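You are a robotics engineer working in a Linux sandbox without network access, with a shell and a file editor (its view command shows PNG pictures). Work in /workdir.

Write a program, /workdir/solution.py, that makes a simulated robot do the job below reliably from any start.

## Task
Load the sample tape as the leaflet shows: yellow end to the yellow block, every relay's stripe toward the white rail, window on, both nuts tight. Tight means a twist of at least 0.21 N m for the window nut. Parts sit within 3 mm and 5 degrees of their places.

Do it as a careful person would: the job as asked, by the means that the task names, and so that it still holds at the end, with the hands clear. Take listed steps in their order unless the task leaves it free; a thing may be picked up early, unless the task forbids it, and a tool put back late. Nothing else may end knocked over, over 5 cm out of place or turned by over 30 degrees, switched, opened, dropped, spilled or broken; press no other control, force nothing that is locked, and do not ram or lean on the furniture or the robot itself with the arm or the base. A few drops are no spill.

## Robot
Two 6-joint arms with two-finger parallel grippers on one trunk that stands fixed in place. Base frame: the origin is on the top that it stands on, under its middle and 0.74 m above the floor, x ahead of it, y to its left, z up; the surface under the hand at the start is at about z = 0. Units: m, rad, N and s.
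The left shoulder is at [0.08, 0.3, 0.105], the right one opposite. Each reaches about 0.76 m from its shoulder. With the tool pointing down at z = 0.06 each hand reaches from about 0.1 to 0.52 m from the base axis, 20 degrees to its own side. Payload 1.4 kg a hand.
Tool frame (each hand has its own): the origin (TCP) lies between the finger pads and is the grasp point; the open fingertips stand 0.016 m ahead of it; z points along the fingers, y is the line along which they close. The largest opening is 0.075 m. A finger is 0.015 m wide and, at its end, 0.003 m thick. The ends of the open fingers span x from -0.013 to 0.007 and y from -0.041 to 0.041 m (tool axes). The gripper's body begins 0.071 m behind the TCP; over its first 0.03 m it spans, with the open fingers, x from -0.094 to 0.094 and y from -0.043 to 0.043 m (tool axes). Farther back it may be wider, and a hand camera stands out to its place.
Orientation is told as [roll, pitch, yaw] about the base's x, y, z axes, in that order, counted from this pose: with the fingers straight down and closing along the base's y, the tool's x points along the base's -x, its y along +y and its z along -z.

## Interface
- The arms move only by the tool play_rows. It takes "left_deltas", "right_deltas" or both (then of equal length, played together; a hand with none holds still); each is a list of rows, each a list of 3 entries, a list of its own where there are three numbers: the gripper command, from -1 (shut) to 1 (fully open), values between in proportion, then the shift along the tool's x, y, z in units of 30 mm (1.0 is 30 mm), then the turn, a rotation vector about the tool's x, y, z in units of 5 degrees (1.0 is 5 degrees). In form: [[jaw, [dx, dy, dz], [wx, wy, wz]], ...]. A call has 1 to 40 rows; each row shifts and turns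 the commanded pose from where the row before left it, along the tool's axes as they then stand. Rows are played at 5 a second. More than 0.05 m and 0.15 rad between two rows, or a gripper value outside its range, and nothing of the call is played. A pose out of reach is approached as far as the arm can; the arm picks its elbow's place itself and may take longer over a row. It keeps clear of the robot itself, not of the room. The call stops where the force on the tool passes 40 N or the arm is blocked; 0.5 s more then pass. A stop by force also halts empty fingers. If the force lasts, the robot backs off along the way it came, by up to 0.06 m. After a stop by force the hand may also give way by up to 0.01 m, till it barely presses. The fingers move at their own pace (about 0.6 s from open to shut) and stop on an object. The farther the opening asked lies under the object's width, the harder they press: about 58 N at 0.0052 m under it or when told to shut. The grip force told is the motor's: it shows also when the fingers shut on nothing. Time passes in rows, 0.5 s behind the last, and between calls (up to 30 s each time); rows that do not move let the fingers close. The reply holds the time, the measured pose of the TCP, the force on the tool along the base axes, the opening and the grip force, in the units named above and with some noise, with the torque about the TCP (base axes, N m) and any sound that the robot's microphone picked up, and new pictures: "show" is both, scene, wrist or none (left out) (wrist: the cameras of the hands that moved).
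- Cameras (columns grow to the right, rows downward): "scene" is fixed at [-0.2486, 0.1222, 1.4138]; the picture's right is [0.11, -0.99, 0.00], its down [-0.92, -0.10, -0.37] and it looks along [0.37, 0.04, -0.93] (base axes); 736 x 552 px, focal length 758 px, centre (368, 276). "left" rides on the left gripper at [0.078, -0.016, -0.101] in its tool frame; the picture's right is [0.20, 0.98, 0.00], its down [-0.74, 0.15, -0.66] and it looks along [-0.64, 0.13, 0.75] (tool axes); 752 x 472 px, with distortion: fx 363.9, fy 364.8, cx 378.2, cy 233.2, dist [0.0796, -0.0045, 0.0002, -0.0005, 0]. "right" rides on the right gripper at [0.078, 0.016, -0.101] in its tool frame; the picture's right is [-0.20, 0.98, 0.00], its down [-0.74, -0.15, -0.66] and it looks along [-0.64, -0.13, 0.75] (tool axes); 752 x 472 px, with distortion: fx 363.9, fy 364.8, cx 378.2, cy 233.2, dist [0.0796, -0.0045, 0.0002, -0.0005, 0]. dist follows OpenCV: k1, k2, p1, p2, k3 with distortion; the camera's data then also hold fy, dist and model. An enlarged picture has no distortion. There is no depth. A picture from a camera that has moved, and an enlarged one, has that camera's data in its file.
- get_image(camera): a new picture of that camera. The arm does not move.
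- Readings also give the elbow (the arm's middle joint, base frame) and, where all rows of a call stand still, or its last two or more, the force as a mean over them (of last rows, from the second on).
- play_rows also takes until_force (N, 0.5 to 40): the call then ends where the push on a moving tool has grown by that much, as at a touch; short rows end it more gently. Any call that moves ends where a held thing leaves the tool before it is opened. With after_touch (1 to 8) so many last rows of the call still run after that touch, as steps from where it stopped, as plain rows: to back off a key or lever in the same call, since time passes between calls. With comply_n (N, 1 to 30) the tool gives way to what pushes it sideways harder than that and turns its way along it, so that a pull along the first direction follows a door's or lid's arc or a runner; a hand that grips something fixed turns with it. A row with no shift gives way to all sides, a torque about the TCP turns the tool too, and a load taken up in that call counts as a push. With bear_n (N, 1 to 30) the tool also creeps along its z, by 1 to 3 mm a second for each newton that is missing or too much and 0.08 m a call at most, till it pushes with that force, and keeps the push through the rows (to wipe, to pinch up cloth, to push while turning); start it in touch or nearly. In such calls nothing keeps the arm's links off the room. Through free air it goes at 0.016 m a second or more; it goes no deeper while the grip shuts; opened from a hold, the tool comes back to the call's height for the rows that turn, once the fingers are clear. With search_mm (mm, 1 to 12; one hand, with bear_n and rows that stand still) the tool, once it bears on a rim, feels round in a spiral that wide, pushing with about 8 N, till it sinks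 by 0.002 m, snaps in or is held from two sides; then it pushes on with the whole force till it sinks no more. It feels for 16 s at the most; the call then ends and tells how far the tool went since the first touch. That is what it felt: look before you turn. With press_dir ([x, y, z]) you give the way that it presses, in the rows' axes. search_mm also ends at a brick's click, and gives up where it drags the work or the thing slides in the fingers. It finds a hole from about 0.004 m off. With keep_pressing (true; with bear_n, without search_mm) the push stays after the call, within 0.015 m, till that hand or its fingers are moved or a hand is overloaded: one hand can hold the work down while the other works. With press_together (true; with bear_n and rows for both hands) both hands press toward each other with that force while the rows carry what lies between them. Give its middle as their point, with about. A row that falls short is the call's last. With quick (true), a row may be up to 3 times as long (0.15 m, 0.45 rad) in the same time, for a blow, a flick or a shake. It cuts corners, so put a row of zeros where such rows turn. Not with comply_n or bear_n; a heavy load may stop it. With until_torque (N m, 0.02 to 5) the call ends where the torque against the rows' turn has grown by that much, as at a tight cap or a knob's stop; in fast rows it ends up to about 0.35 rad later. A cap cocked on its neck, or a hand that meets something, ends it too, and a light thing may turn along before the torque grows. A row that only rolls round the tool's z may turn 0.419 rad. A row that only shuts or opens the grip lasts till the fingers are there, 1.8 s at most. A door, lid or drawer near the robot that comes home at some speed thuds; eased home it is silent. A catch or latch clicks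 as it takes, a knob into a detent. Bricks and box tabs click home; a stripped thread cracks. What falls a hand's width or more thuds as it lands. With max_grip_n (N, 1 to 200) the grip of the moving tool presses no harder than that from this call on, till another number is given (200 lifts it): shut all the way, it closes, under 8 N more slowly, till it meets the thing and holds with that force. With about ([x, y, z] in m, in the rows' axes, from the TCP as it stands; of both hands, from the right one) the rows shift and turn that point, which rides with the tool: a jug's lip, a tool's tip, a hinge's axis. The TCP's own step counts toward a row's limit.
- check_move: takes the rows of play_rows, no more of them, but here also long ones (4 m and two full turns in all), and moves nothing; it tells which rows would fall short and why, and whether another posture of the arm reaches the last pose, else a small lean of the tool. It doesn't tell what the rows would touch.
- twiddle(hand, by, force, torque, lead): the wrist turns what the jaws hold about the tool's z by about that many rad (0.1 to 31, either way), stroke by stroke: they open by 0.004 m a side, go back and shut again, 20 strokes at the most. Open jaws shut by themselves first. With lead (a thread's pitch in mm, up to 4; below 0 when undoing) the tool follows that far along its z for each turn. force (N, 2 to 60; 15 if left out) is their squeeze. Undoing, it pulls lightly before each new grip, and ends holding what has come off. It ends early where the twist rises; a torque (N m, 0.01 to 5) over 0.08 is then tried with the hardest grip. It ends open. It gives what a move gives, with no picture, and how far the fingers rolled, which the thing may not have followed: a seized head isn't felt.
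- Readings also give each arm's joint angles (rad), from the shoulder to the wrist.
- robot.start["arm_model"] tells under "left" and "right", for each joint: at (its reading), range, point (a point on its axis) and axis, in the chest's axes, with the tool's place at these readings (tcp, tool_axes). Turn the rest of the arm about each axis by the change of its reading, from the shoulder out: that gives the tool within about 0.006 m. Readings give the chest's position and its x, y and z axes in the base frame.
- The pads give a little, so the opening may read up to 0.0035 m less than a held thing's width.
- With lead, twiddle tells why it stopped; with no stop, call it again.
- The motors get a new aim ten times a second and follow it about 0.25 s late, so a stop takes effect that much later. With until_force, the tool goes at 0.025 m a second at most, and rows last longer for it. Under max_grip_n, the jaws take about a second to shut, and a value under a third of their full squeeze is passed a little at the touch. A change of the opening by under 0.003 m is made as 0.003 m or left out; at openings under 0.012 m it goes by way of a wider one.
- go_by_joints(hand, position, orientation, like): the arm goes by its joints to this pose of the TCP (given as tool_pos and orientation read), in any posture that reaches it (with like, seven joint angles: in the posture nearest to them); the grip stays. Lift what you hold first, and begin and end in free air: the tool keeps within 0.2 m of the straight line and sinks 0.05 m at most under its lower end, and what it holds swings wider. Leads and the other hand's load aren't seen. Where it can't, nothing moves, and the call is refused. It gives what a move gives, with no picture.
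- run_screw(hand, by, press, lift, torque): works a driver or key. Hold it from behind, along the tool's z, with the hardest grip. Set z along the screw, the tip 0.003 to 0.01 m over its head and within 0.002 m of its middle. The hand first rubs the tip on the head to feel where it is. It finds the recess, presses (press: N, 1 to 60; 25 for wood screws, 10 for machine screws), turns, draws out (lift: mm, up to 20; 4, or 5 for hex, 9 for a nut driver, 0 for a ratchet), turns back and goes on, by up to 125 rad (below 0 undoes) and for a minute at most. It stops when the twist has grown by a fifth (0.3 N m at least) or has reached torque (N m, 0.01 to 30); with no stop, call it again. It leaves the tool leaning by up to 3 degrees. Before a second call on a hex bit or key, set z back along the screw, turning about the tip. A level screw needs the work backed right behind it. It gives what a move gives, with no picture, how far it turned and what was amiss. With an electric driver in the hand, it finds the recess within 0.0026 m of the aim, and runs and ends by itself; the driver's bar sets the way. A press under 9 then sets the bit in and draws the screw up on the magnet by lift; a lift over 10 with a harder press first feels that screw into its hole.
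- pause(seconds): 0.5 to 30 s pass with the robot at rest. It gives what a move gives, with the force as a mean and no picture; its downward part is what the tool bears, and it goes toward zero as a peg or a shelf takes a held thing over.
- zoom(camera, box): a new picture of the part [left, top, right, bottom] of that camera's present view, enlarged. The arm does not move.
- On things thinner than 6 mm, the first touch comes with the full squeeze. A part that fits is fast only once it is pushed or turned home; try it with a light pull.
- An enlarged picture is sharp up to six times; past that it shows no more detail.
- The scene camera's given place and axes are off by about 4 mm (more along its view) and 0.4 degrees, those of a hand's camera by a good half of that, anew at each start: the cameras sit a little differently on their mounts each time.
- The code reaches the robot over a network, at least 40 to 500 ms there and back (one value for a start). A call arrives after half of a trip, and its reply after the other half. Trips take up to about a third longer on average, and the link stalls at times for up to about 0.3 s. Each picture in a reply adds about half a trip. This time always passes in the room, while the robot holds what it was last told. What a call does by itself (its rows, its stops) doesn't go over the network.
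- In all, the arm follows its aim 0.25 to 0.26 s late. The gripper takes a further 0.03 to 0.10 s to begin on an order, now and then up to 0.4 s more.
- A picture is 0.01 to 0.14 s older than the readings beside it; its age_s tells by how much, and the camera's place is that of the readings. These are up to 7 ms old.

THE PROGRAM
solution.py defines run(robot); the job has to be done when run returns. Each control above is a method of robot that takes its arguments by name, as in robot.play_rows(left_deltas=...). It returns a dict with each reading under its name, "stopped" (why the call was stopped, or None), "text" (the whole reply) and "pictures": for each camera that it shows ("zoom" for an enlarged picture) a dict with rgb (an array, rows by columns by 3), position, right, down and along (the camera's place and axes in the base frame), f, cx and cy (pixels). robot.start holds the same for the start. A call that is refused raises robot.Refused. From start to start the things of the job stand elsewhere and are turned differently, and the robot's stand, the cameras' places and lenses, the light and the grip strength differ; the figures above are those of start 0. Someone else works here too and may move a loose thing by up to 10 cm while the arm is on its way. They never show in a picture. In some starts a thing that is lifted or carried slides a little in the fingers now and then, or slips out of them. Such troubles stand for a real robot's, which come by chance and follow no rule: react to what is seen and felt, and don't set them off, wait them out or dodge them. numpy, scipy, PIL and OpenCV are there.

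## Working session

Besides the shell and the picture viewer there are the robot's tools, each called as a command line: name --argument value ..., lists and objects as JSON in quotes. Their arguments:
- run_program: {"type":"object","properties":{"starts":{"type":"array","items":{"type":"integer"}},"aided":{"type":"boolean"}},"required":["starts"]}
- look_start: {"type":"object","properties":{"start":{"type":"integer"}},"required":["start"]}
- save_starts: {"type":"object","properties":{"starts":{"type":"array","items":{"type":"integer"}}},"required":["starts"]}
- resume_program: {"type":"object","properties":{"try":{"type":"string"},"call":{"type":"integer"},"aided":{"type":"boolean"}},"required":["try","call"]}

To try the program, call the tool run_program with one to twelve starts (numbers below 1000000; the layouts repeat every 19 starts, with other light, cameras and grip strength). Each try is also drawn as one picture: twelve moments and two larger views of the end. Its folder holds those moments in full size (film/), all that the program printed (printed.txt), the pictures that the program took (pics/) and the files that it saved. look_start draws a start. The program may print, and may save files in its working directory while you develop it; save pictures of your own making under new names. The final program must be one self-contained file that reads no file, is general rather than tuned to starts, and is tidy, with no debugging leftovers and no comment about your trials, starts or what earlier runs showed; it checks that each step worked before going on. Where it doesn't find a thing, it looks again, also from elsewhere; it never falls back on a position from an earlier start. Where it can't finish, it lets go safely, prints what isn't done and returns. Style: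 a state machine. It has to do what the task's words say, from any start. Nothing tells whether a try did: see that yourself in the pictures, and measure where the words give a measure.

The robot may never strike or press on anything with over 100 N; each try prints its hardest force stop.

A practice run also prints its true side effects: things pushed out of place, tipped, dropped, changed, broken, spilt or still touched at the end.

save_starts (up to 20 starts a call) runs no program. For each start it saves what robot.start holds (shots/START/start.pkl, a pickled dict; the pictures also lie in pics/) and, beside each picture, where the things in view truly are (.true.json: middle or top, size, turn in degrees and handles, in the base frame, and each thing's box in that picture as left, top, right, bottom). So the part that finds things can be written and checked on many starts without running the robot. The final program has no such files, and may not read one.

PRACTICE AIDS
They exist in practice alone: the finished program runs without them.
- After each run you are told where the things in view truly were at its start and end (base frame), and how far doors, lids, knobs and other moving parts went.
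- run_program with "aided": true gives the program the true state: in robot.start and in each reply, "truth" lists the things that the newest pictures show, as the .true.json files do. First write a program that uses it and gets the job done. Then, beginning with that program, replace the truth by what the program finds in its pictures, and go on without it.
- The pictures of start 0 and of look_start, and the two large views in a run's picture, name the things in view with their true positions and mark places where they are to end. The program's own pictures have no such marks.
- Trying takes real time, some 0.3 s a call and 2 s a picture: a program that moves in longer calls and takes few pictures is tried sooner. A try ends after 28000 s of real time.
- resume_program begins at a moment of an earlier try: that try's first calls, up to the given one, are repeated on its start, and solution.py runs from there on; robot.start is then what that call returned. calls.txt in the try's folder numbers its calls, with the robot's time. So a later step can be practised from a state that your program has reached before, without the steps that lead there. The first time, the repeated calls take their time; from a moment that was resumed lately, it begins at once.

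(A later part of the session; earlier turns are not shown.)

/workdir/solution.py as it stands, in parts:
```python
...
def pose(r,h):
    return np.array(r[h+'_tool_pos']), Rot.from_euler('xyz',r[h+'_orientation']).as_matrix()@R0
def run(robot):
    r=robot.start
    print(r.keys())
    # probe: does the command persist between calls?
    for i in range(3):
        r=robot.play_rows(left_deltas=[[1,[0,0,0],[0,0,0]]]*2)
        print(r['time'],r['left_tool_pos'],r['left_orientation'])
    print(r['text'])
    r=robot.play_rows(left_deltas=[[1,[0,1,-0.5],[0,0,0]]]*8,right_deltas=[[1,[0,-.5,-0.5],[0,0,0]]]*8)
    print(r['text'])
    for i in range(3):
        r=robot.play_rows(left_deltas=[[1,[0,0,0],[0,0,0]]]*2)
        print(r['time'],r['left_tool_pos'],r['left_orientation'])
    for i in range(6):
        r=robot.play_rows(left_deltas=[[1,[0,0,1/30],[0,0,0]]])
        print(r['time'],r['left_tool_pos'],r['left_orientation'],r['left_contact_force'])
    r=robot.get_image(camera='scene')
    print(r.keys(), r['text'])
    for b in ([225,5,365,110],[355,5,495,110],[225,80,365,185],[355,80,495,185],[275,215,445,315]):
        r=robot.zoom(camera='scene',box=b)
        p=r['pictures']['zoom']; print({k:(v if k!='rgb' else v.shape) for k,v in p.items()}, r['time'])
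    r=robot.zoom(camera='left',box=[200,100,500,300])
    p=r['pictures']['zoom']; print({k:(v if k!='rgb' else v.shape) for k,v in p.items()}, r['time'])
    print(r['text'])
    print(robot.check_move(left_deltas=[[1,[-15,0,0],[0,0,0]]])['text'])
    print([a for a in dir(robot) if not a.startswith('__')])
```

run_program --starts '[2]' --aided true

```text
start 2: the program crashed; ended at 16 s after 15 calls; force stops 0; side effects: none; picture: runs/003_start2/film.png
truly, at the start (base frame, m): tape jig middle [0.29, 0.13, 0.029], turned -90.0 degrees; carrier strip middle [0.173, 0.416, 0.011], turned -81.0 degrees; relay middle [0.205, 0.115, 0.009], turned 68.0 degrees; relay middle [0.553, -0.238, 0.009], turned -26.0 degrees; relay middle [0.192, -0.248, 0.008], turned 40.0 degrees; relay middle [0.285, -0.279, 0.017], turned -6.0 degrees; relay middle [0.21, -0.018, 0.008], turned 85.0 degrees; relay middle [0.355, -0.147, 0.017], turned -96.0 degrees; relay middle [0.355, -0.213, 0.017], turned -168.0 degrees; relay middle [0.407, -0.305, 0.017], turned -134.0 degrees; jig window middle [0.389, 0.445, 0.021], turned -87.0 degrees; window nut middle [0.14, -0.135, 0.009], turned -60.0 degrees; window nut middle [0.297, -0.156, 0.017], turned -46.0 degrees; relay kit board middle [0.345, -0.18, 0.004], turned -90.0 degrees; window kit board middle [0.324, 0.465, 0.004], turned -77.0 degrees; leaflet middle [0.596, 0.118, 0.133], turned -90.0 degrees
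truly, at the end (base frame, m): tape jig middle [0.29, 0.13, 0.029], turned -90.0 degrees; carrier strip middle [0.173, 0.416, 0.011], turned -81.0 degrees; relay middle [0.205, 0.115, 0.009], turned 68.0 degrees; relay middle [0.553, -0.238, 0.009], turned -26.0 degrees; relay middle [0.192, -0.248, 0.008], turned 40.0 degrees; relay middle [0.285, -0.279, 0.017], turned -6.0 degrees; relay middle [0.21, -0.018, 0.008], turned 85.0 degrees; relay middle [0.355, -0.147, 0.017], turned -96.0 degrees; relay middle [0.355, -0.213, 0.017], turned -168.0 degrees; relay middle [0.407, -0.305, 0.017], turned -134.0 degrees; jig window middle [0.389, 0.445, 0.021], turned -87.0 degrees; window nut middle [0.14, -0.135, 0.009], turned -60.0 degrees; window nut middle [0.297, -0.156, 0.017], turned -46.0 degrees; window kit board middle [0.324, 0.465, 0.004], turned -77.0 degrees; relay kit board middle [0.345, -0.18, 0.004], turned -90.0 degrees; leaflet middle [0.596, 0.118, 0.133], turned -90.0 degrees
 [0.04, -0.01, -0.02]
right_opening: 0.0751
right_grasp_force: 0.1
right_joint angles: [0.009, 0.459, 0.0, 1.288, 1.421, 1.562, 0.01]
right_elbow: [0.197, -0.2989, 0.342]
left joints allow a turn about the tool's z of: [2.094, -2.094]
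chest position: [0.0001, -0.0, 0.1048]
chest axes: [[1.0, 0.0, 0.0], [0.0, 1.0, 0.0], [0.0, 0.0, 1.0]]
time: 4.9
left_tool_pos: [0.3964, 0.3552, 0.1423]
left_orientation: [-0.007, 0.004, 0.011]
left_contact_force: [-2.6, -0.4, -0.9]
left_wrist_torque: [-0.03, -0.02, 0.05]
left_opening: 0.0751
left_grasp_force: 0.1
left_joint angles: [-0.148, 0.457, 0.0, 1.19, 1.497, 1.564, -0.138]
left_elbow: [0.1949, 0.3199, 0.342]
right_tool_pos: [0.4032, -0.3194, 0.1455]
right_orientation: [0.007, -0.002, -0.005]
right_contact_force: [-2.4, 1.5, -1.0]
right_wrist_torque: [0.0, -0.08, -0.03]
right_opening: 0.0751
right_grasp_force: 0.1
right_joint angles: [-0.054, 0.469, 0.0, 1.162, 1.51, 1.564, -0.047]
right_elbow: [0.199, -0.3072, 0.3408]
right hand out of reach, approached as far as the arm can: row 2 (row 2: joint 4 at its end (1 is at the shoulder); short by 0.006 m and 0.0 rad)
left joints allow a turn about the tool's z of: [1.92, -2.269]
right joints allow a turn about the tool's z of: [2.094, -2.094]
chest position: [0.0001, -0.0, 0.1048]
chest axes: [[1.0, 0.0, 0.0], [0.0, 1.0, 0.0], [0.0, 0.0, 1.0]]
6.2 [0.3971, 0.3555, 0.1426] [-0.007, 0.004, 0.011]
7.4 [0.3971, 0.3555, 0.1427] [-0.007, 0.004, 0.011]
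8.7 [0.3972, 0.3556, 0.1427] [-0.007, 0.004, 0.011]
9.8 [0.3972, 0.3556, 0.1427] [-0.007, 0.004, 0.011] [-1.1, -0.2, -0.5]
10.8 [0.3974, 0.3552, 0.1427] [-0.007, 0.004, 0.011] [-0.8, -0.5, -0.3]
11.9 [0.3976, 0.355, 0.1427] [-0.007, 0.002, 0.009] [-1.3, 0.0, -0.4]
12.9 [0.3977, 0.3554, 0.1426] [-0.007, 0.002, 0.011] [0.2, 0.4, -0.3]
14.0 [0.3973, 0.355, 0.1418] [-0.007, 0.004, 0.011] [0.9, -0.3, 0.8]
15.1 [0.3972, 0.3553, 0.1413] [-0.007, 0.004, 0.011] [0.5, 0.4, 0.2]
dict_keys(['stopped', 'text', 'taken', 'truth', 'pictures']) taken
Traceback (most recent call last):
  File "solution.py", line 26, in run
    p=r['pictures']['zoom']; print({k:(v if k!='rgb' else v.shape) for k,v in p.items()}, r['time'])
                                                                                          ~^^^^^^^^
KeyError: 'time'
```

```bash
cd /workdir; ls -R runs/003_start2; head -30 runs/003_start2/printed.txt; cat runs/003_start2/calls.txt | cut -c1-200; cat runs/003_start2/pics/*zoom*.json | head -3
sed -i "s/, r\['time'\])$/)/" solution.py
python3 - <<'E'
import re
s=open('/workdir/solution.py').read()
a=s.index('    # probe'); b=s.index("    r=robot.get_image")
s=s[:a]+"    r=robot.play_rows(left_deltas=[[1,[0.3,1,0],[0,0,0]]]*8)\n"+s[b:]
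open('/workdir/solution.py','w').write(s)
E
```

```text
runs/003_start2:
calls.txt
film
film.png
pics
printed.txt
solution.py

runs/003_start2/film:
00_0s.png
01_0s.png
02_6s.png
03_6s.png
04_6s.png
05_12s.png
06_12s.png
07_15s.png
08_15s.png
09_15s.png
10_16s.png
11_16s.png

runs/003_start2/pics:
000_left.json
000_left.png
000_right.json
000_right.png
000_scene.json
000_scene.png
016_scene.json
016_scene.png
017_zoom.json
017_zoom.png
dict_keys(['stopped', 'text', 'time', 'left_tool_pos', 'left_orientation', 'left_contact_force', 'left_wrist_torque', 'left_opening', 'left_grasp_force', 'left_joint angles', 'left_elbow', 'right_tool_pos', 'right_orientation', 'right_contact_force', 'right_wrist_torque', 'right_opening', 'right_grasp_force', 'right_joint angles', 'right_elbow', 'chest position', 'chest axes', 'truth', 'pictures', 'arm_model'])
1.1 [0.3981, 0.2951, 0.113] [-0.009, 0.014, 0.004]
2.4 [0.3981, 0.2951, 0.113] [-0.009, 0.014, 0.004]
3.6 [0.3981, 0.2951, 0.113] [-0.009, 0.014, 0.004]
time: 3.6
left_tool_pos: [0.3981, 0.2951, 0.113]
left_orientation: [-0.009, 0.014, 0.004]
left_contact_force: [-0.5, -1.3, 0.8]
left_mean force: [0.25, -0.21, -0.09]
left_wrist_torque: [-0.02, 0.03, 0.04]
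left_opening: 0.0751
left_grasp_force: 0.0
left_joint angles: [0.009, 0.442, 0.0, 1.333, 1.381, 1.562, 0.012]
left_elbow: [0.1929, 0.299, 0.344]
right_tool_pos: [0.3983, -0.2953, 0.1188]
right_orientation: [0.009, 0.026, -0.002]
right_contact_force: [0.4, -0.9, -0.4]
right_mean force: [0.01, -0.16, -0.11]
right_wrist_torque: [0.04, -0.01, -0.02]
right_opening: 0.0751
right_grasp_force: 0.1
right_joint angles: [0.009, 0.459, 0.0, 1.288, 1.421, 1.562, 0.01]
right_elbow: [0.197, -0.2989, 0.342]
left joints allow a turn about the tool's z of: [2.094, -2.094]
chest position: [0.0001, -0.0, 0.1048]
chest axes: [[1.0, 0.0, 0.0], [0.0, 1.0, 0.0], [0.0, 0.0, 1.0]]
time: 4.9
left_tool_pos: [0.3964, 0.3552, 0.1423]
left_orientation: [-0.007, 0.004, 0.011]
left_contact_force: [-2.6, -0.4, -0.9]
1 1.1 s play_rows
2 2.4 s play_rows
3 3.6 s play_rows
4 4.9 s play_rows
5 6.2 s play_rows
6 7.4 s play_rows
7 8.7 s play_rows
8 9.8 s play_rows
9 10.8 s play_rows
10 11.9 s play_rows
11 12.9 s play_rows
12 14.0 s play_rows
13 15.1 s play_rows
14 15.4 s get_image
15 15.9 s zoom
{"position": [0.0399, 0.102, 1.1278], "right": [-0.0062, -1.0, 0.0], "down": [-0.9799, 0.0061, -0.1994], "along": [0.1994, -0.0012, -0.9799], "f": 3130.4, "cx": 751.8, "cy": 1424.7, "age_s": 0.047}
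```

run_program --starts '[2]' --aided true

```text
start 2: the program ran to its end; ended at 7 s after 9 calls; force stops 0; side effects: none; picture: runs/004_start2/film.png
truly, at the start (base frame, m): tape jig middle [0.29, 0.13, 0.029], turned -90.0 degrees; carrier strip middle [0.173, 0.416, 0.011], turned -81.0 degrees; relay middle [0.205, 0.115, 0.009], turned 68.0 degrees; relay middle [0.553, -0.238, 0.009], turned -26.0 degrees; relay middle [0.192, -0.248, 0.008], turned 40.0 degrees; relay middle [0.285, -0.279, 0.017], turned -6.0 degrees; relay middle [0.21, -0.018, 0.008], turned 85.0 degrees; relay middle [0.355, -0.147, 0.017], turned -96.0 degrees; relay middle [0.355, -0.213, 0.017], turned -168.0 degrees; relay middle [0.407, -0.305, 0.017], turned -134.0 degrees; jig window middle [0.389, 0.445, 0.021], turned -87.0 degrees; window nut middle [0.14, -0.135, 0.009], turned -60.0 degrees; window nut middle [0.297, -0.156, 0.017], turned -46.0 degrees; relay kit board middle [0.345, -0.18, 0.004], turned -90.0 degrees; window kit board middle [0.324, 0.465, 0.004], turned -77.0 degrees; leaflet middle [0.596, 0.118, 0.133], turned -90.0 degrees
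truly, at the end (base frame, m): tape jig middle [0.29, 0.13, 0.029], turned -90.0 degrees; carrier strip middle [0.173, 0.416, 0.011], turned -81.0 degrees; relay middle [0.205, 0.115, 0.009], turned 68.0 degrees; relay middle [0.553, -0.238, 0.009], turned -26.0 degrees; relay middle [0.192, -0.248, 0.008], turned 40.0 degrees; relay middle [0.285, -0.279, 0.017], turned -6.0 degrees; relay middle [0.21, -0.018, 0.008], turned 85.0 degrees; relay middle [0.355, -0.147, 0.017], turned -96.0 degrees; relay middle [0.355, -0.213, 0.017], turned -168.0 degrees; relay middle [0.407, -0.305, 0.017], turned -134.0 degrees; jig window middle [0.389, 0.445, 0.021], turned -87.0 degrees; window nut middle [0.14, -0.135, 0.009], turned -60.0 degrees; window nut middle [0.297, -0.156, 0.017], turned -46.0 degrees; window kit board middle [0.324, 0.465, 0.004], turned -77.0 degrees; relay kit board middle [0.345, -0.18, 0.004], turned -90.0 degrees; anti-static t-shirt middle [0.602, 0.573, 0.044], its own corners (two of the hem, then the upper outer ends) [[0.508, 0.564, 0.004], [0.613, 0.592, 0.002], [0.521, 0.443, 0.012], [0.532, 0.632, 0.001]], the middle of its top edge [0.712, 0.54, 0.005], 12% lying open
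dict_keys(['stopped', 'text', 'time', 'left_tool_pos', 'left_orientation', 'left_contact_force', 'left_wrist_torque', 'left_opening', 'left_grasp_force', 'left_joint angles', 'left_elbow', 'right_tool_pos', 'right_orientation', 'right_contact_force', 'right_wrist_torque', 'right_opening', 'right_grasp_force', 'right_joint angles', 'right_elbow', 'chest position', 'chest axes', 'truth', 'pictures', 'arm_model'])
dict_keys(['stopped', 'text', 'taken', 'truth', 'pictures']) taken
{'position': array([0.0399, 0.102 , 1.1278]), 'right': array([-0.0062, -1.    ,  0.    ]), 'down': array([-0.9799,  0.0061, -0.1994]), 'along': array([ 0.1994, -0.0012, -0.9799]), 'f': 3130.4, 'cx': 751.8, 'cy': 1424.7, 'age_s': 0.032, 'rgb': (552, 736, 3)}
{'position': array([0.0399, 0.102 , 1.1278]), 'right': array([-0.0062, -1.    ,  0.    ]), 'down': array([-0.9799,  0.0061, -0.1994]), 'along': array([ 0.1994, -0.0012, -0.9799]), 'f': 3130.4, 'cx': 68.3, 'cy': 1424.7, 'age_s': 0.03, 'rgb': (552, 736, 3)}
{'position': array([0.0399, 0.102 , 1.1278]), 'right': array([-0.0062, -1.    ,  0.    ]), 'down': array([-0.9799,  0.0061, -0.1994]), 'along': array([ 0.1994, -0.0012, -0.9799]), 'f': 3130.4, 'cx': 751.8, 'cy': 1030.4, 'age_s': 0.038, 'rgb': (552, 736, 3)}
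{'position': array([0.0399, 0.102 , 1.1278]), 'right': array([-0.0062, -1.    ,  0.    ]), 'down': array([-0.9799,  0.0061, -0.1994]), 'along': array([ 0.1994, -0.0012, -0.9799]), 'f': 3130.4, 'cx': 68.3, 'cy': 1030.4, 'age_s': 0.036, 'rgb': (552, 736, 3)}
{'position': array([0.0399, 0.102 , 1.1278]), 'right': array([-0.0062, -1.    ,  0.    ]), 'down': array([-0.9799,  0.0061, -0.1994]), 'along': array([ 0.1994, -0.0012, -0.9799]), 'f': 2578.0, 'cx': 402.6, 'cy': 323.6, 'age_s': 0.024, 'rgb': (552, 736, 3)}
{'position': array([0.2467, 0.5167, 0.2144]), 'right': array([-0.2132,  0.9771, -0.0034]), 'down': array([0.7396, 0.1637, 0.6529]), 'along': array([ 0.6384,  0.1367, -0.7575]), 'f': 867.3, 'cx': 440.3, 'cy': 313.2, 'age_s': 0.052, 'rgb': (472, 752, 3)}
2.38 times; it has an f, cx and cy of its own
left hand would fall short: row 1 (row 1: joint 4 at its end (1 is at the shoulder); short by 0.387 m and 0.0 rad; no clear posture reaches the last pose from here)
['Refused', '_answer', '_n', 'start']
```

```bash
cd /workdir; ls runs/004_start2/pics; python3 - <<'E'
import cv2,glob,numpy as np
f=sorted(glob.glob('runs/004_start2/pics/*zoom.png'))
im=[cv2.imread(x) for x in f]
cv2.imwrite('tmp/a.png',np.vstack([np.hstack(im[:2]),np.hstack(im[2:4])]))
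cv2.imwrite('tmp/b.png',im[4])
E
```

```text
000_left.json
000_left.png
000_right.json
000_right.png
000_scene.json
000_scene.png
002_scene.json
002_scene.png
003_zoom.json
003_zoom.png
004_zoom.json
004_zoom.png
005_zoom.json
005_zoom.png
006_zoom.json
006_zoom.png
007_zoom.json
007_zoom.png
008_zoom.json
008_zoom.png
```

View /workdir/tmp/a.png

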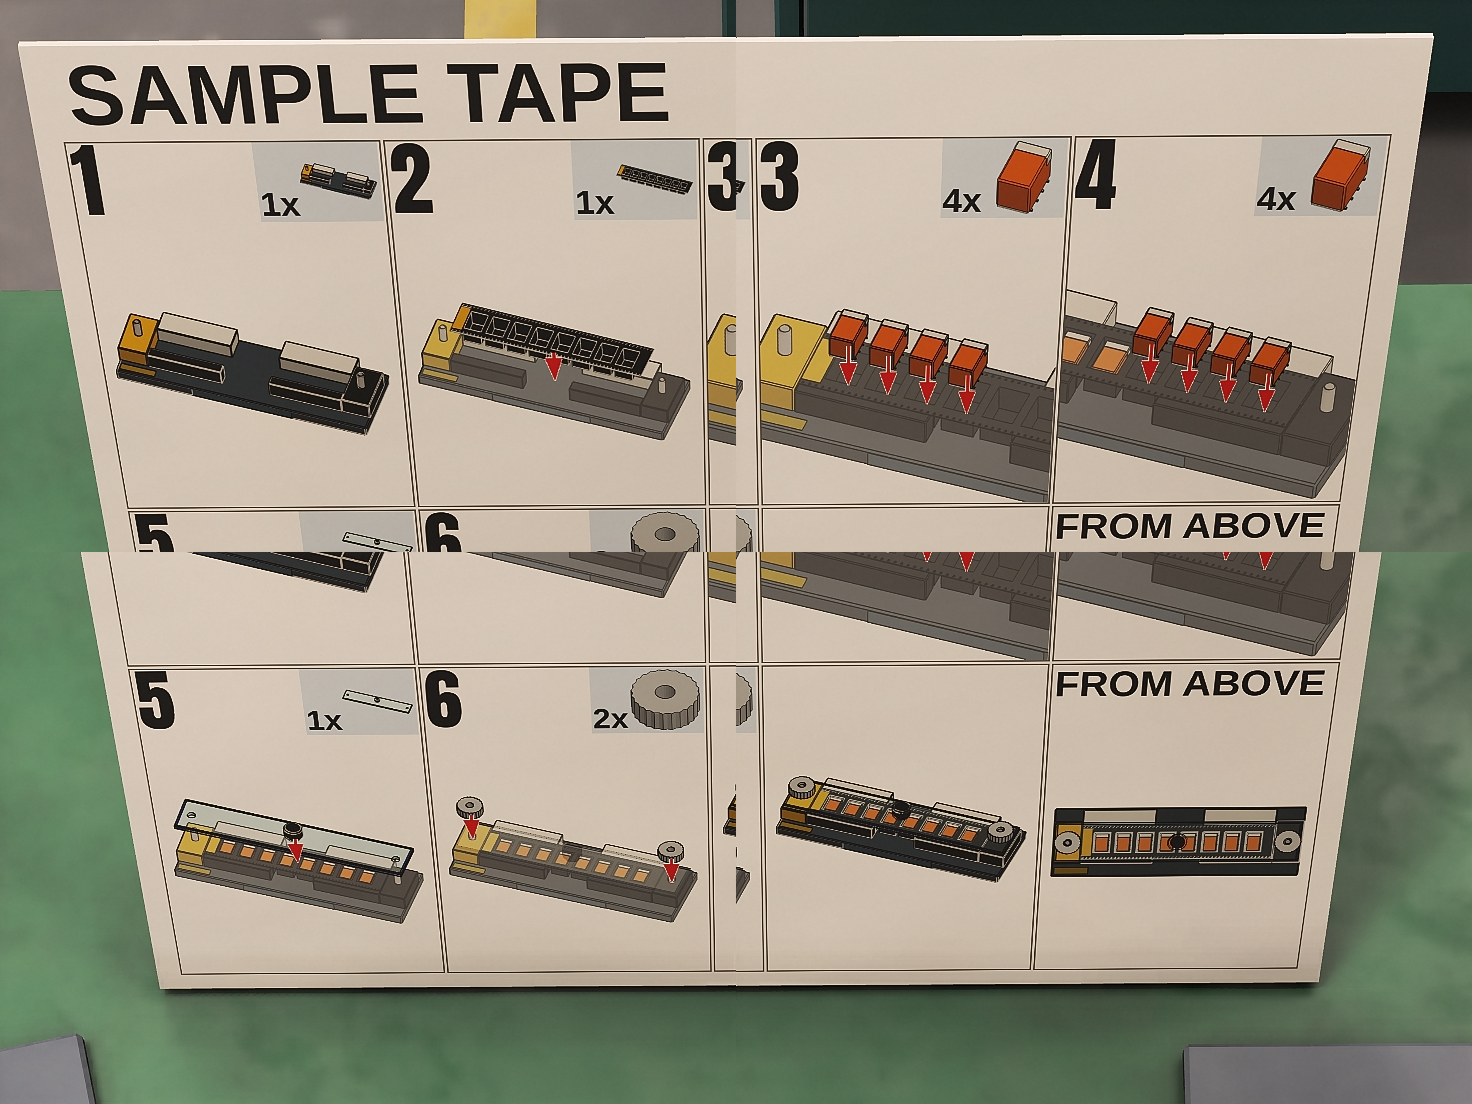

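View /workdir/tmp/b.png

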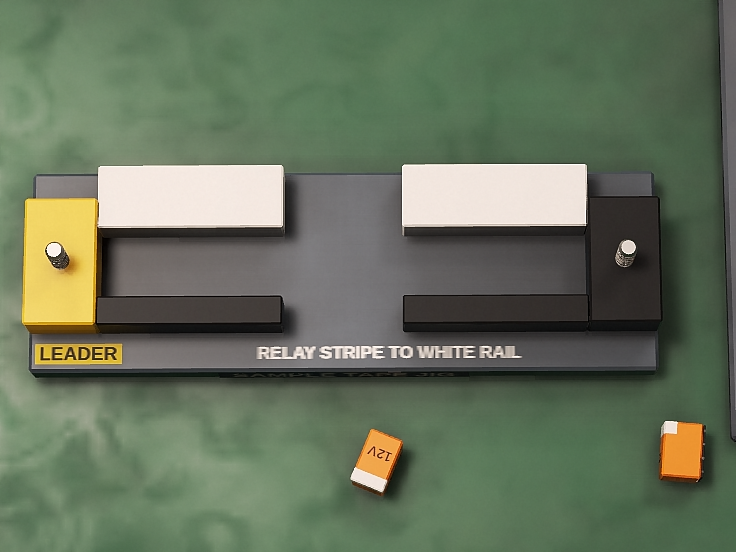

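```bash
mkdir -p /workdir/src; cd /workdir; cat > src/kin.py <<'E'
import numpy as np
import cv2
from scipy.spatial.transform import Rotation

# ---------------------------------------------------------------- geometry

EX, EY, EZ = np.eye(3)
TOOL_DOWN = np.diag([-1.0, 1.0, -1.0])


def unit(v):
    return np.asarray(v, float) / np.linalg.norm(v)


def turn(vector):
    return cv2.Rodrigues(np.asarray(vector, float))[0]


def turn_vector(R):
    return Rotation.from_matrix(R).as_rotvec()


def frame(R=None, p=(0, 0, 0)):
    T = np.eye(4)
    if R is not None:
        T[:3, :3] = R
    T[:3, 3] = p
    return T


def inverse(T):
    return frame(T[:3, :3].T, -T[:3, :3].T @ T[:3, 3])


def carry(T, points):
    return np.asarray(points, float) @ T[:3, :3].T + T[:3, 3]


def shifted(T, step):
    return frame(T[:3, :3], T[:3, 3] + step)


def wrap(angle):
    return (angle + np.pi) % (2 * np.pi) - np.pi


def angle_about(axis, a, b):
    """Signed angle from a to b about the axis."""
    return np.arctan2(axis @ np.cross(a, b), a @ b - (a @ axis) * (b @ axis))


def between(A, B, s):
    w = turn_vector(A[:3, :3].T @ B[:3, :3])
    return frame(A[:3, :3] @ turn(s * w), (1 - s) * A[:3, 3] + s * B[:3, 3])


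def apart(A, B):
    return np.linalg.norm(A[:3, 3] - B[:3, 3]), np.linalg.norm(turn_vector(A[:3, :3].T @ B[:3, :3]))


class Kinematics:
    """One arm: a vertical joint, three parallel ones, and two that meet in the wrist."""
    USED = [0, 1, 3, 4, 5, 6]

    def __init__(self, model, chest):
        self.q0 = np.array(model["at"])[self.USED]
        self.low, self.high = np.array(model["range"])[self.USED].T
        self.points = np.array(model["point"])[self.USED] + chest
        self.axes = np.array([unit(a) for a in np.array(model["axis"])[self.USED]])
        self.tool0 = frame(Rotation.from_matrix(np.array(model["tool_axes"]).T).as_matrix(), np.array(model["tcp"]) + chest)
        p, a = self.points, self.axes
        along = np.linalg.lstsq(np.column_stack([a[4], -a[5]]), p[5] - p[4], rcond=None)[0]
        self.wrist0 = p[4] + along[0] * a[4]
        self.wrist_in_tool = carry(inverse(self.tool0), self.wrist0)
        self.roll_in_tool = self.tool0[:3, :3].T @ a[5]
        self.base = p[0]

    def links(self, q):
        T, out = np.eye(4), []
        for p, a, d in zip(self.points, self.axes, q - self.q0):
            R = turn(a * d)
            T = T @ frame(R, p - R @ p)
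            out.append(T)
        return out

    def tool(self, q):
        return self.links(q)[-1] @ self.tool0

    def joints(self, T):
        """Joint angles for a tool pose (limits not applied), or None if it is too far."""
        p, a = self.points, self.axes
        wrist = carry(T, self.wrist_in_tool)
        d1 = angle_about(a[0], self.wrist0 - p[0], wrist - p[0])
        back = turn(-a[0] * d1)
        wrist = p[0] + back @ (wrist - p[0])
        R = back @ T[:3, :3]
        roll, n = R @ self.roll_in_tool, a[1]
        side = np.sign(a[4] @ np.cross(n, a[5]))
        swing = side * np.cross(n, roll)
        if swing @ swing < 1e-6:
            return None
        pitch = angle_about(n, a[4], swing)
        Rp = turn(n * pitch)
        reach = wrist - Rp @ (self.wrist0 - p[3]) - p[1]
        upper, fore = p[2] - p[1], p[3] - p[2]
        l1, l2, l3 = (np.linalg.norm(np.cross(n, v)) for v in (upper, fore, reach))
        c = (l3 * l3 - l1 * l1 - l2 * l2) / (2 * l1 * l2)
        if abs(c) > 1:
            return None
        bend = angle_about(n, upper, fore)
        d3 = np.sign(bend) * np.arccos(c) - bend
        d2 = angle_about(n, upper + turn(n * d3) @ fore, reach)
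        d5 = angle_about(a[4], a[5], Rp.T @ roll)
        rest = (Rp @ turn(a[4] * d5)).T @ R @ self.tool0[:3, :3].T
        d6 = angle_about(a[5], a[4], rest @ a[4])
        return self.q0 + np.array([d1, d2, d3, wrap(pitch - d2 - d3), d5, d6])

    def margin(self, q):
        return -1.0 if q is None else float(np.minimum(q - self.low, self.high - q).min())
E
cat > tmp/t1.py <<'E'
import sys,pickle; sys.path.insert(0,'src')
from kin import *
d=pickle.load(open('shots/2/start.pkl','rb'))
np.set_printoptions(precision=4,suppress=True)
for h in ('left','right'):
    k=Kinematics(d['arm_model'][h],np.array(d['chest position']))
    print(k.wrist_in_tool,k.roll_in_tool,k.base)
    rng=np.random.default_rng(0); w=0
    for i in range(300):
        q=k.q0+rng.uniform(-1,1,6)*[1.2,.5,.6,.8,1,2]
        q2=k.joints(k.tool(q))
        w=max(w,abs(q-q2).max())
    print(w)
print(k.tool(np.array([-0.054, 0.469, 1.162, 1.51, 1.564, -0.047]))[:3,3],'[0.4032, -0.3194, 0.1455]')
# reach map, tool x toward base
k=Kinematics(d['arm_model']['left'],np.array(d['chest position']))
for tilt in (-30,-15,0,15,30,45):
  print('tilt out',tilt)
  for z in (0.01,0.04,0.08,0.12,0.16,0.2):
    s=[r for r in np.arange(0.0,0.8,0.005) if k.margin(k.joints(frame(turn(-EY*np.radians(tilt))@TOOL_DOWN,(0.06+r,0.3,z))))>0.03]
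    print('  z',z,(round(min(s),3),round(max(s),3)) if s else None,end='')
  print()
E
python3 tmp/t1.py
```

```text
[-0.0441  0.0001 -0.1663] [-0. -0. -1.] [0.0601 0.3    0.0639]
0.0005379118443895603
[-0.044  -0.     -0.1663] [ 0. -0.  1.] [ 0.0601 -0.3     0.0639]
0.00044083330016930766
[ 0.4032 -0.3194  0.1451] [0.4032, -0.3194, 0.1455]
tilt out -30
  z 0.01 (np.float64(0.0), np.float64(0.29))  z 0.04 (np.float64(0.0), np.float64(0.26))  z 0.08 (np.float64(0.01), np.float64(0.19))  z 0.12 None  z 0.16 None  z 0.2 None
tilt out -15
  z 0.01 (np.float64(0.0), np.float64(0.385))  z 0.04 (np.float64(0.0), np.float64(0.36))  z 0.08 (np.float64(0.02), np.float64(0.315))  z 0.12 (np.float64(0.11), np.float64(0.22))  z 0.16 None  z 0.2 None
tilt out 0
  z 0.01 (np.float64(0.0), np.float64(0.465))  z 0.04 (np.float64(0.0), np.float64(0.45))  z 0.08 (np.float64(0.025), np.float64(0.425))  z 0.12 (np.float64(0.07), np.float64(0.38))  z 0.16 (np.float64(0.145), np.float64(0.3))  z 0.2 None
tilt out 15
  z 0.01 (np.float64(0.01), np.float64(0.53))  z 0.04 (np.float64(0.015), np.float64(0.52))  z 0.08 (np.float64(0.03), np.float64(0.505))  z 0.12 (np.float64(0.055), np.float64(0.48))  z 0.16 (np.float64(0.09), np.float64(0.445))  z 0.2 (np.float64(0.145), np.float64(0.39))
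tilt out 30
  z 0.01 (np.float64(0.065), np.float64(0.6))  z 0.04 (np.float64(0.05), np.float64(0.59))  z 0.08 (np.float64(0.05), np.float64(0.575))  z 0.12 (np.float64(0.05), np.float64(0.555))  z 0.16 (np.float64(0.065), np.float64(0.53))  z 0.2 (np.float64(0.09), np.float64(0.5))
tilt out 45
  z 0.01 (np.float64(0.135), np.float64(0.66))  z 0.04 (np.float64(0.12), np.float64(0.655))  z 0.08 (np.float64(0.095), np.float64(0.64))  z 0.12 (np.float64(0.09), np.float64(0.625))  z 0.16 (np.float64(0.09), np.float64(0.605))  z 0.2 (np.float64(0.09), np.float64(0.58))
```

```bash
cd /workdir; cat > src/devlog.py <<'E'
import pickle as _pickle, time as _time


class Logged:
    """Development only: records every call and reply."""
    def __init__(self, robot):
        self._r = robot; self.start = robot.start; self.Refused = robot.Refused
        self._f = open("log.pkl", "wb"); self._n = 0
        self._put("start", {}, robot.start)

    def _put(self, name, kw, r):
        r = dict(r)
        if r.get("pictures"):
            r["pictures"] = {c: dict(p, rgb=cv2.imencode(".png", p["rgb"])[1]) for c, p in r["pictures"].items()}
        _pickle.dump((name, kw, r), self._f); self._f.flush()

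    def note(self, what, **kw):
        _pickle.dump(("note", dict(kw, what=what), {}), self._f); self._f.flush()

    def __getattr__(self, name):
        fn = getattr(self._r, name)
        def call(**kw):
            r = fn(**kw); self._n += 1
            self._put(name, kw, r)
            return r
        return call
E
cat > src/exp_arm.py <<'E'

class Arm:
    def __init__(self, robot, side):
        self.robot, self.side = robot, side
        self.kin = Kinematics(robot.start["arm_model"][side], np.array(robot.start["chest position"]))
        self.take(robot.start); self.aim = self.pose.copy(); self.jaw = 1.0

    def take(self, r):
        s = self.side; self.reply = r
        self.pose = frame(Rotation.from_euler("xyz", r[s + "_orientation"]).as_matrix() @ TOOL_DOWN, r[s + "_tool_pos"])
        self.q = np.array(r[s + "_joint angles"])[Kinematics.USED]
        self.force = np.array(r[s + "_contact_force"]); self.opening = r[s + "_opening"]

    def play(self, poses, **kw):
        for i in range(0, len(poses), 40):
            rows = []
            for T in poses[i:i + 40]:
                D = inverse(self.aim) @ T
                rows.append([self.jaw, (D[:3, 3] / 0.03).tolist(), (turn_vector(D[:3, :3]) / np.radians(5)).tolist()])
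                self.aim = T
            r = self.robot.play_rows(**{self.side + "_deltas": rows}, **kw)
            self.take(r)
            if r["stopped"] or "reach" in r["text"]: print("STOP", r["stopped"], [l for l in r["text"].split("\n") if "reach" in l])
        return r

    def line(self, T, step=0.04, ang=0.13, hold=0, **kw):
        d, a = apart(self.aim, T)
        n = max(1, int(np.ceil(max(d / step, a / ang))))
        return self.play([between(self.aim, T, (i + 1) / n) for i in range(n)] + [T] * hold, **kw)

    def joint(self, T, hold=1):
        q0, q1 = self.kin.joints(self.aim), self.kin.joints(T)
        assert self.kin.margin(q1) > 0, (q1, T)
        n = 1
        while True:
            P = [self.aim] + [self.kin.tool(q0 + (q1 - q0) * (i + 1) / n) for i in range(n - 1)] + [T]
            if all(d < 0.04 and a < 0.13 for d, a in (apart(A, B) for A, B in zip(P, P[1:]))): break
            n += 1
        return self.play(P[1:] + [T] * hold)

def down(p, yaw=0, tilt=(0, 0, 0)):
    return frame(turn(np.radians(tilt)) @ turn(EZ * np.radians(yaw)) @ TOOL_DOWN, p)
E
cat > src/exp1.py <<'E'

def run(robot):
    robot = Logged(robot)
    np.set_printoptions(precision=4, suppress=True, linewidth=160)
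    L, R = Arm(robot, "left"), Arm(robot, "right")
    t0 = _time.time()
    def shot(arm, tag, boxes=()):
        robot.note(tag)
        robot.get_image(camera=arm.side)
        for b in boxes: robot.zoom(camera=arm.side, box=list(b))
        print(tag, arm.reply["time"], round(_time.time() - t0), arm.pose[:3, 3] - arm.aim[:3, 3], np.degrees(turn_vector(arm.pose[:3, :3] @ arm.aim[:3, :3].T)), arm.force)
    full = (0, 0, 752, 472); mid = (226, 50, 526, 238)
    for i, (p, yaw, tilt) in enumerate([((0.32, 0.24, 0.13), 0, (0, 0, 0)), ((0.29, 0.33, 0.09), 0, (0, 0, 0)), ((0.29, 0.15, 0.09), 0, (0, 0, 0)),
                         ((0.28, 0.20, 0.13), -90, (0, 0, 0)), ((0.28, 0.28, 0.13), 80, (0, 0, 0)), ((0.27, 0.24, 0.075), 0, (0, -20, 0)), ((0.28, 0.37, 0.08), 80, (0, 0, 0)),]):
        L.joint(down(p, yaw, tilt)); shot(L, f"jig{i}", [(126, 0, 626, 314)])
    L.joint(down((0.28, 0.37, 0.12), 40))
    for i, (p, yaw, tilt) in enumerate([((0.30, 0.51, 0.10), -17, (0, 0, 0)), ((0.30, 0.58, 0.05), -17, (0, 0, 0)), ((0.28, 0.516, 0.05), -17, (0, -25, 0)), ((0.29, 0.55, 0.07), 73, (0, 0, 0)),
                         ((0.31, 0.62, 0.05), 73, (0, 0, 0)),((0.41, 0.59, 0.10), -15, (0, -10, 0)), ((0.42, 0.59, 0.05), -15, (0, -20, 0)), ((0.39, 0.47, 0.04), -15, (0, 0, 0))]):
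        L.joint(down(p, yaw, tilt)); shot(L, f"strip{i}", [(126, 0, 626, 314)])
    L.joint(down((0.3, 0.5, 0.12), 40))
    for i, (p, yaw, tilt) in enumerate([((0.34, -0.171, 0.045), 0, (0, 0, 0)), ((0.33, -0.171, 0.045), 0, (0, -35, 0)), ((0.407, -0.236, 0.05), 0, (0, 0, 0)), ((0.407, -0.236, 0.05), 90, (0, 0, 0)),
                                        ((0.337, -0.05, 0.05), 30, (0, 0, 0)), ((0.33, -0.05, 0.05), 0, (0, -35, 0)), ((0.175, -0.208, 0.05), 30, (0, 0, 0))]):
        R.joint(down(p, yaw, tilt)); shot(R, f"small{i}", [mid])
    # dead band tests
    R.joint(down((0.3, -0.1, 0.08), 0))
    for ax in range(3):
        T0 = R.aim.copy()
        for s in list(range(1, 9)) + list(range(7, -9, -1)) + list(range(-7, 1)):
            R.line(shifted(T0, np.eye(3)[ax] * s * 0.0015))
            print("db", ax, s * 1.5, np.round((R.pose[:3, 3] - T0[:3, 3]) * 1000, 1), R.q, R.force)
    print(_time.time() - t0)
E
cat src/kin.py src/devlog.py src/exp_arm.py src/exp1.py > solution.py
```

```text
(no output)
```

run_program --starts '[5]' --aided true

```text
start 5: the program ran to its end; ended at 162 s after 165 calls; force stops 0; side effects: none; picture: runs/005_start5/film.png
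truly, at the start (base frame, m): tape jig middle [0.28, 0.239, 0.029], turned -91.0 degrees; carrier strip middle [0.281, 0.516, 0.019], turned -107.0 degrees; relay middle [0.25, 0.059, 0.017], turned -93.0 degrees; relay middle [0.175, -0.208, 0.013], turned 73.0 degrees; relay middle [0.493, -0.209, 0.009], turned -26.0 degrees; relay middle [0.259, -0.178, 0.017], turned -9.0 degrees; relay middle [0.379, 0.18, 0.009], turned -95.0 degrees; relay middle [0.337, -0.05, 0.017], turned -99.0 degrees; relay middle [0.333, -0.116, 0.017], turned -171.0 degrees; relay middle [0.467, -0.034, 0.014], turned -54.0 degrees; jig window middle [0.424, 0.59, 0.021], turned -105.0 degrees; window nut middle [0.407, -0.236, 0.013], turned 159.0 degrees; window nut middle [0.335, -0.171, 0.017], turned -43.0 degrees; leaflet middle [0.604, 0.244, 0.133], turned -90.0 degrees; relay kit board middle [0.325, -0.083, 0.004], turned -93.0 degrees; window kit board middle [0.346, 0.542, 0.004], turned -91.0 degrees
truly, at the end (base frame, m): tape jig middle [0.28, 0.239, 0.029], turned -91.0 degrees; carrier strip middle [0.281, 0.516, 0.019], turned -107.0 degrees; relay middle [0.25, 0.059, 0.017], turned -93.0 degrees; relay middle [0.175, -0.208, 0.013], turned 73.0 degrees; relay middle [0.493, -0.209, 0.009], turned -26.0 degrees; relay middle [0.259, -0.178, 0.017], turned -9.0 degrees; relay middle [0.379, 0.18, 0.009], turned -95.0 degrees; relay middle [0.337, -0.05, 0.017], turned -99.0 degrees; relay middle [0.333, -0.116, 0.017], turned -171.0 degrees; relay middle [0.467, -0.034, 0.014], turned -54.0 degrees; jig window middle [0.397, 0.503, 0.021], turned -106.0 degrees; window nut middle [0.407, -0.236, 0.013], turned 159.0 degrees; window nut middle [0.335, -0.171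, 0.017], turned -43.0 degrees; relay kit board middle [0.325, -0.083, 0.004], turned -93.0 degrees; window kit board middle [0.346, 0.541, 0.004], turned -91.0 degrees; anti-static t-shirt middle [0.602, 0.673, 0.044], its own corners (two of the hem, then the upper outer ends) [[0.508, 0.664, 0.004], [0.613, 0.692, 0.002], [0.521, 0.543, 0.012], [0.532, 0.732, 0.001]], the middle of its top edge [0.712, 0.64, 0.005], 12% lying open
91 1.656 1.19  1.574 0.606] [-0.4 -0.4 -0.4]
db 2 4.5 [ 0.8 -2.6  3.7] [0.607 0.291 1.653 1.194 1.574 0.606] [ 0.4 -0.6 -0.4]
db 2 6.0 [ 0.  -2.8  4.4] [0.607 0.291 1.651 1.199 1.574 0.606] [-1.3  0.1 -0.9]
db 2 7.5 [-0.3 -2.3  5.9] [0.611 0.291 1.646 1.206 1.574 0.609] [-1.1 -1.5 -1.2]
db 2 9.0 [-0.1 -2.3  7.5] [0.609 0.291 1.639 1.213 1.574 0.609] [-0.7 -0.9 -0.2]
db 2 10.5 [ 0.1 -2.1  8.8] [0.609 0.291 1.634 1.216 1.574 0.609] [-0.9 -0.6 -0.8]
db 2 12.0 [-0.3 -2.5  9.6] [0.609 0.291 1.632 1.222 1.574 0.609] [-0.6 -1.1 -1. ]
db 2 10.5 [-0.3 -2.1  9.5] [0.611 0.291 1.632 1.22  1.574 0.609] [-0.9 -0.8 -1. ]
db 2 9.0 [-0.2 -2.1  9.4] [0.611 0.291 1.632 1.22  1.574 0.609] [-0.8  0.4  0. ]
db 2 7.5 [ 0.2 -1.8  9.3] [0.611 0.291 1.632 1.22  1.574 0.609] [-0.5 -0.1  0.4]
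db 2 6.0 [ 1.5 -0.9  9. ] [0.611 0.291 1.632 1.213 1.574 0.609] [-0.1 -0.5  0.3]
db 2 4.5 [ 2.  -0.4  8.5] [0.611 0.291 1.634 1.208 1.574 0.609] [ 0.  -0.6  0.1]
db 2 3.0 [ 1.2 -1.2  6. ] [0.611 0.291 1.642 1.201 1.574 0.609] [ 0.5 -0.3  0.6]
db 2 1.5 [ 2.  -1.4  5.2] [0.609 0.291 1.646 1.196 1.574 0.609] [2.  0.3 0.4]
db 2 0.0 [ 1.6 -0.9  4.5] [0.611 0.291 1.648 1.194 1.574 0.609] [0.5 0.5 0.4]
db 2 -1.5 [ 0.4 -1.3  2.4] [0.611 0.291 1.658 1.187 1.574 0.609] [-0.6  0.3  0.2]
db 2 -3.0 [ 1.5 -1.2  1.4] [0.609 0.293 1.66  1.18  1.574 0.609] [ 1.  -0.1  2. ]
db 2 -4.5 [ 1.5 -0.9  0.1] [0.611 0.293 1.665 1.175 1.574 0.609] [ 0.1 -1.   0.9]
db 2 -6.0 [ 0.8 -0.9 -1.3] [0.611 0.293 1.672 1.169 1.574 0.609] [0.2 1.3 0. ]
db 2 -7.5 [ 1.5 -0.7 -2.7] [0.611 0.295 1.674 1.164 1.574 0.609] [-0.6  0.5  1. ]
db 2 -9.0 [ 0.7 -1.  -4.5] [0.611 0.295 1.681 1.157 1.574 0.609] [1.4 0.6 1.2]
db 2 -10.5 [ 1.1 -0.7 -6.5] [0.611 0.298 1.684 1.152 1.574 0.609] [-0.1 -1.1 -0.1]
db 2 -12.0 [ 1.8 -0.9 -6.9] [0.609 0.298 1.686 1.148 1.574 0.609] [-0.6  0.3  1.1]
db 2 -10.5 [ 1.4 -0.4 -6.9] [0.611 0.298 1.686 1.148 1.574 0.609] [ 0.5 -0.9  0.1]
db 2 -9.0 [ 1.1 -0.5 -6.7] [0.613 0.298 1.686 1.148 1.574 0.609] [0.1 0.2 0.5]
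db 2 -7.5 [ 1.1 -0.8 -6.7] [0.611 0.298 1.686 1.15  1.574 0.609] [-1.3 -0.5 -0.5]
db 2 -6.0 [ 0.  -1.4 -6.3] [0.611 0.298 1.686 1.155 1.574 0.609] [-1.4  0.  -0.2]
db 2 -4.5 [-0.3 -1.8 -5.4] [0.611 0.298 1.682 1.161 1.574 0.609] [-1.7 -2.2 -1.3]
db 2 -3.0 [-0.2 -1.5 -4.1] [0.613 0.298 1.677 1.168 1.574 0.609] [-0.2 -0.7  0.2]
db 2 -1.5 [-0.4 -1.7 -3. ] [0.611 0.298 1.672 1.173 1.574 0.609] [-0.9 -1.5 -1. ]
db 2 0.0 [-0.4 -1.4 -1.9] [0.613 0.298 1.669 1.176 1.574 0.609] [-1.3 -1.6 -0.8]
121.38353204727173
```

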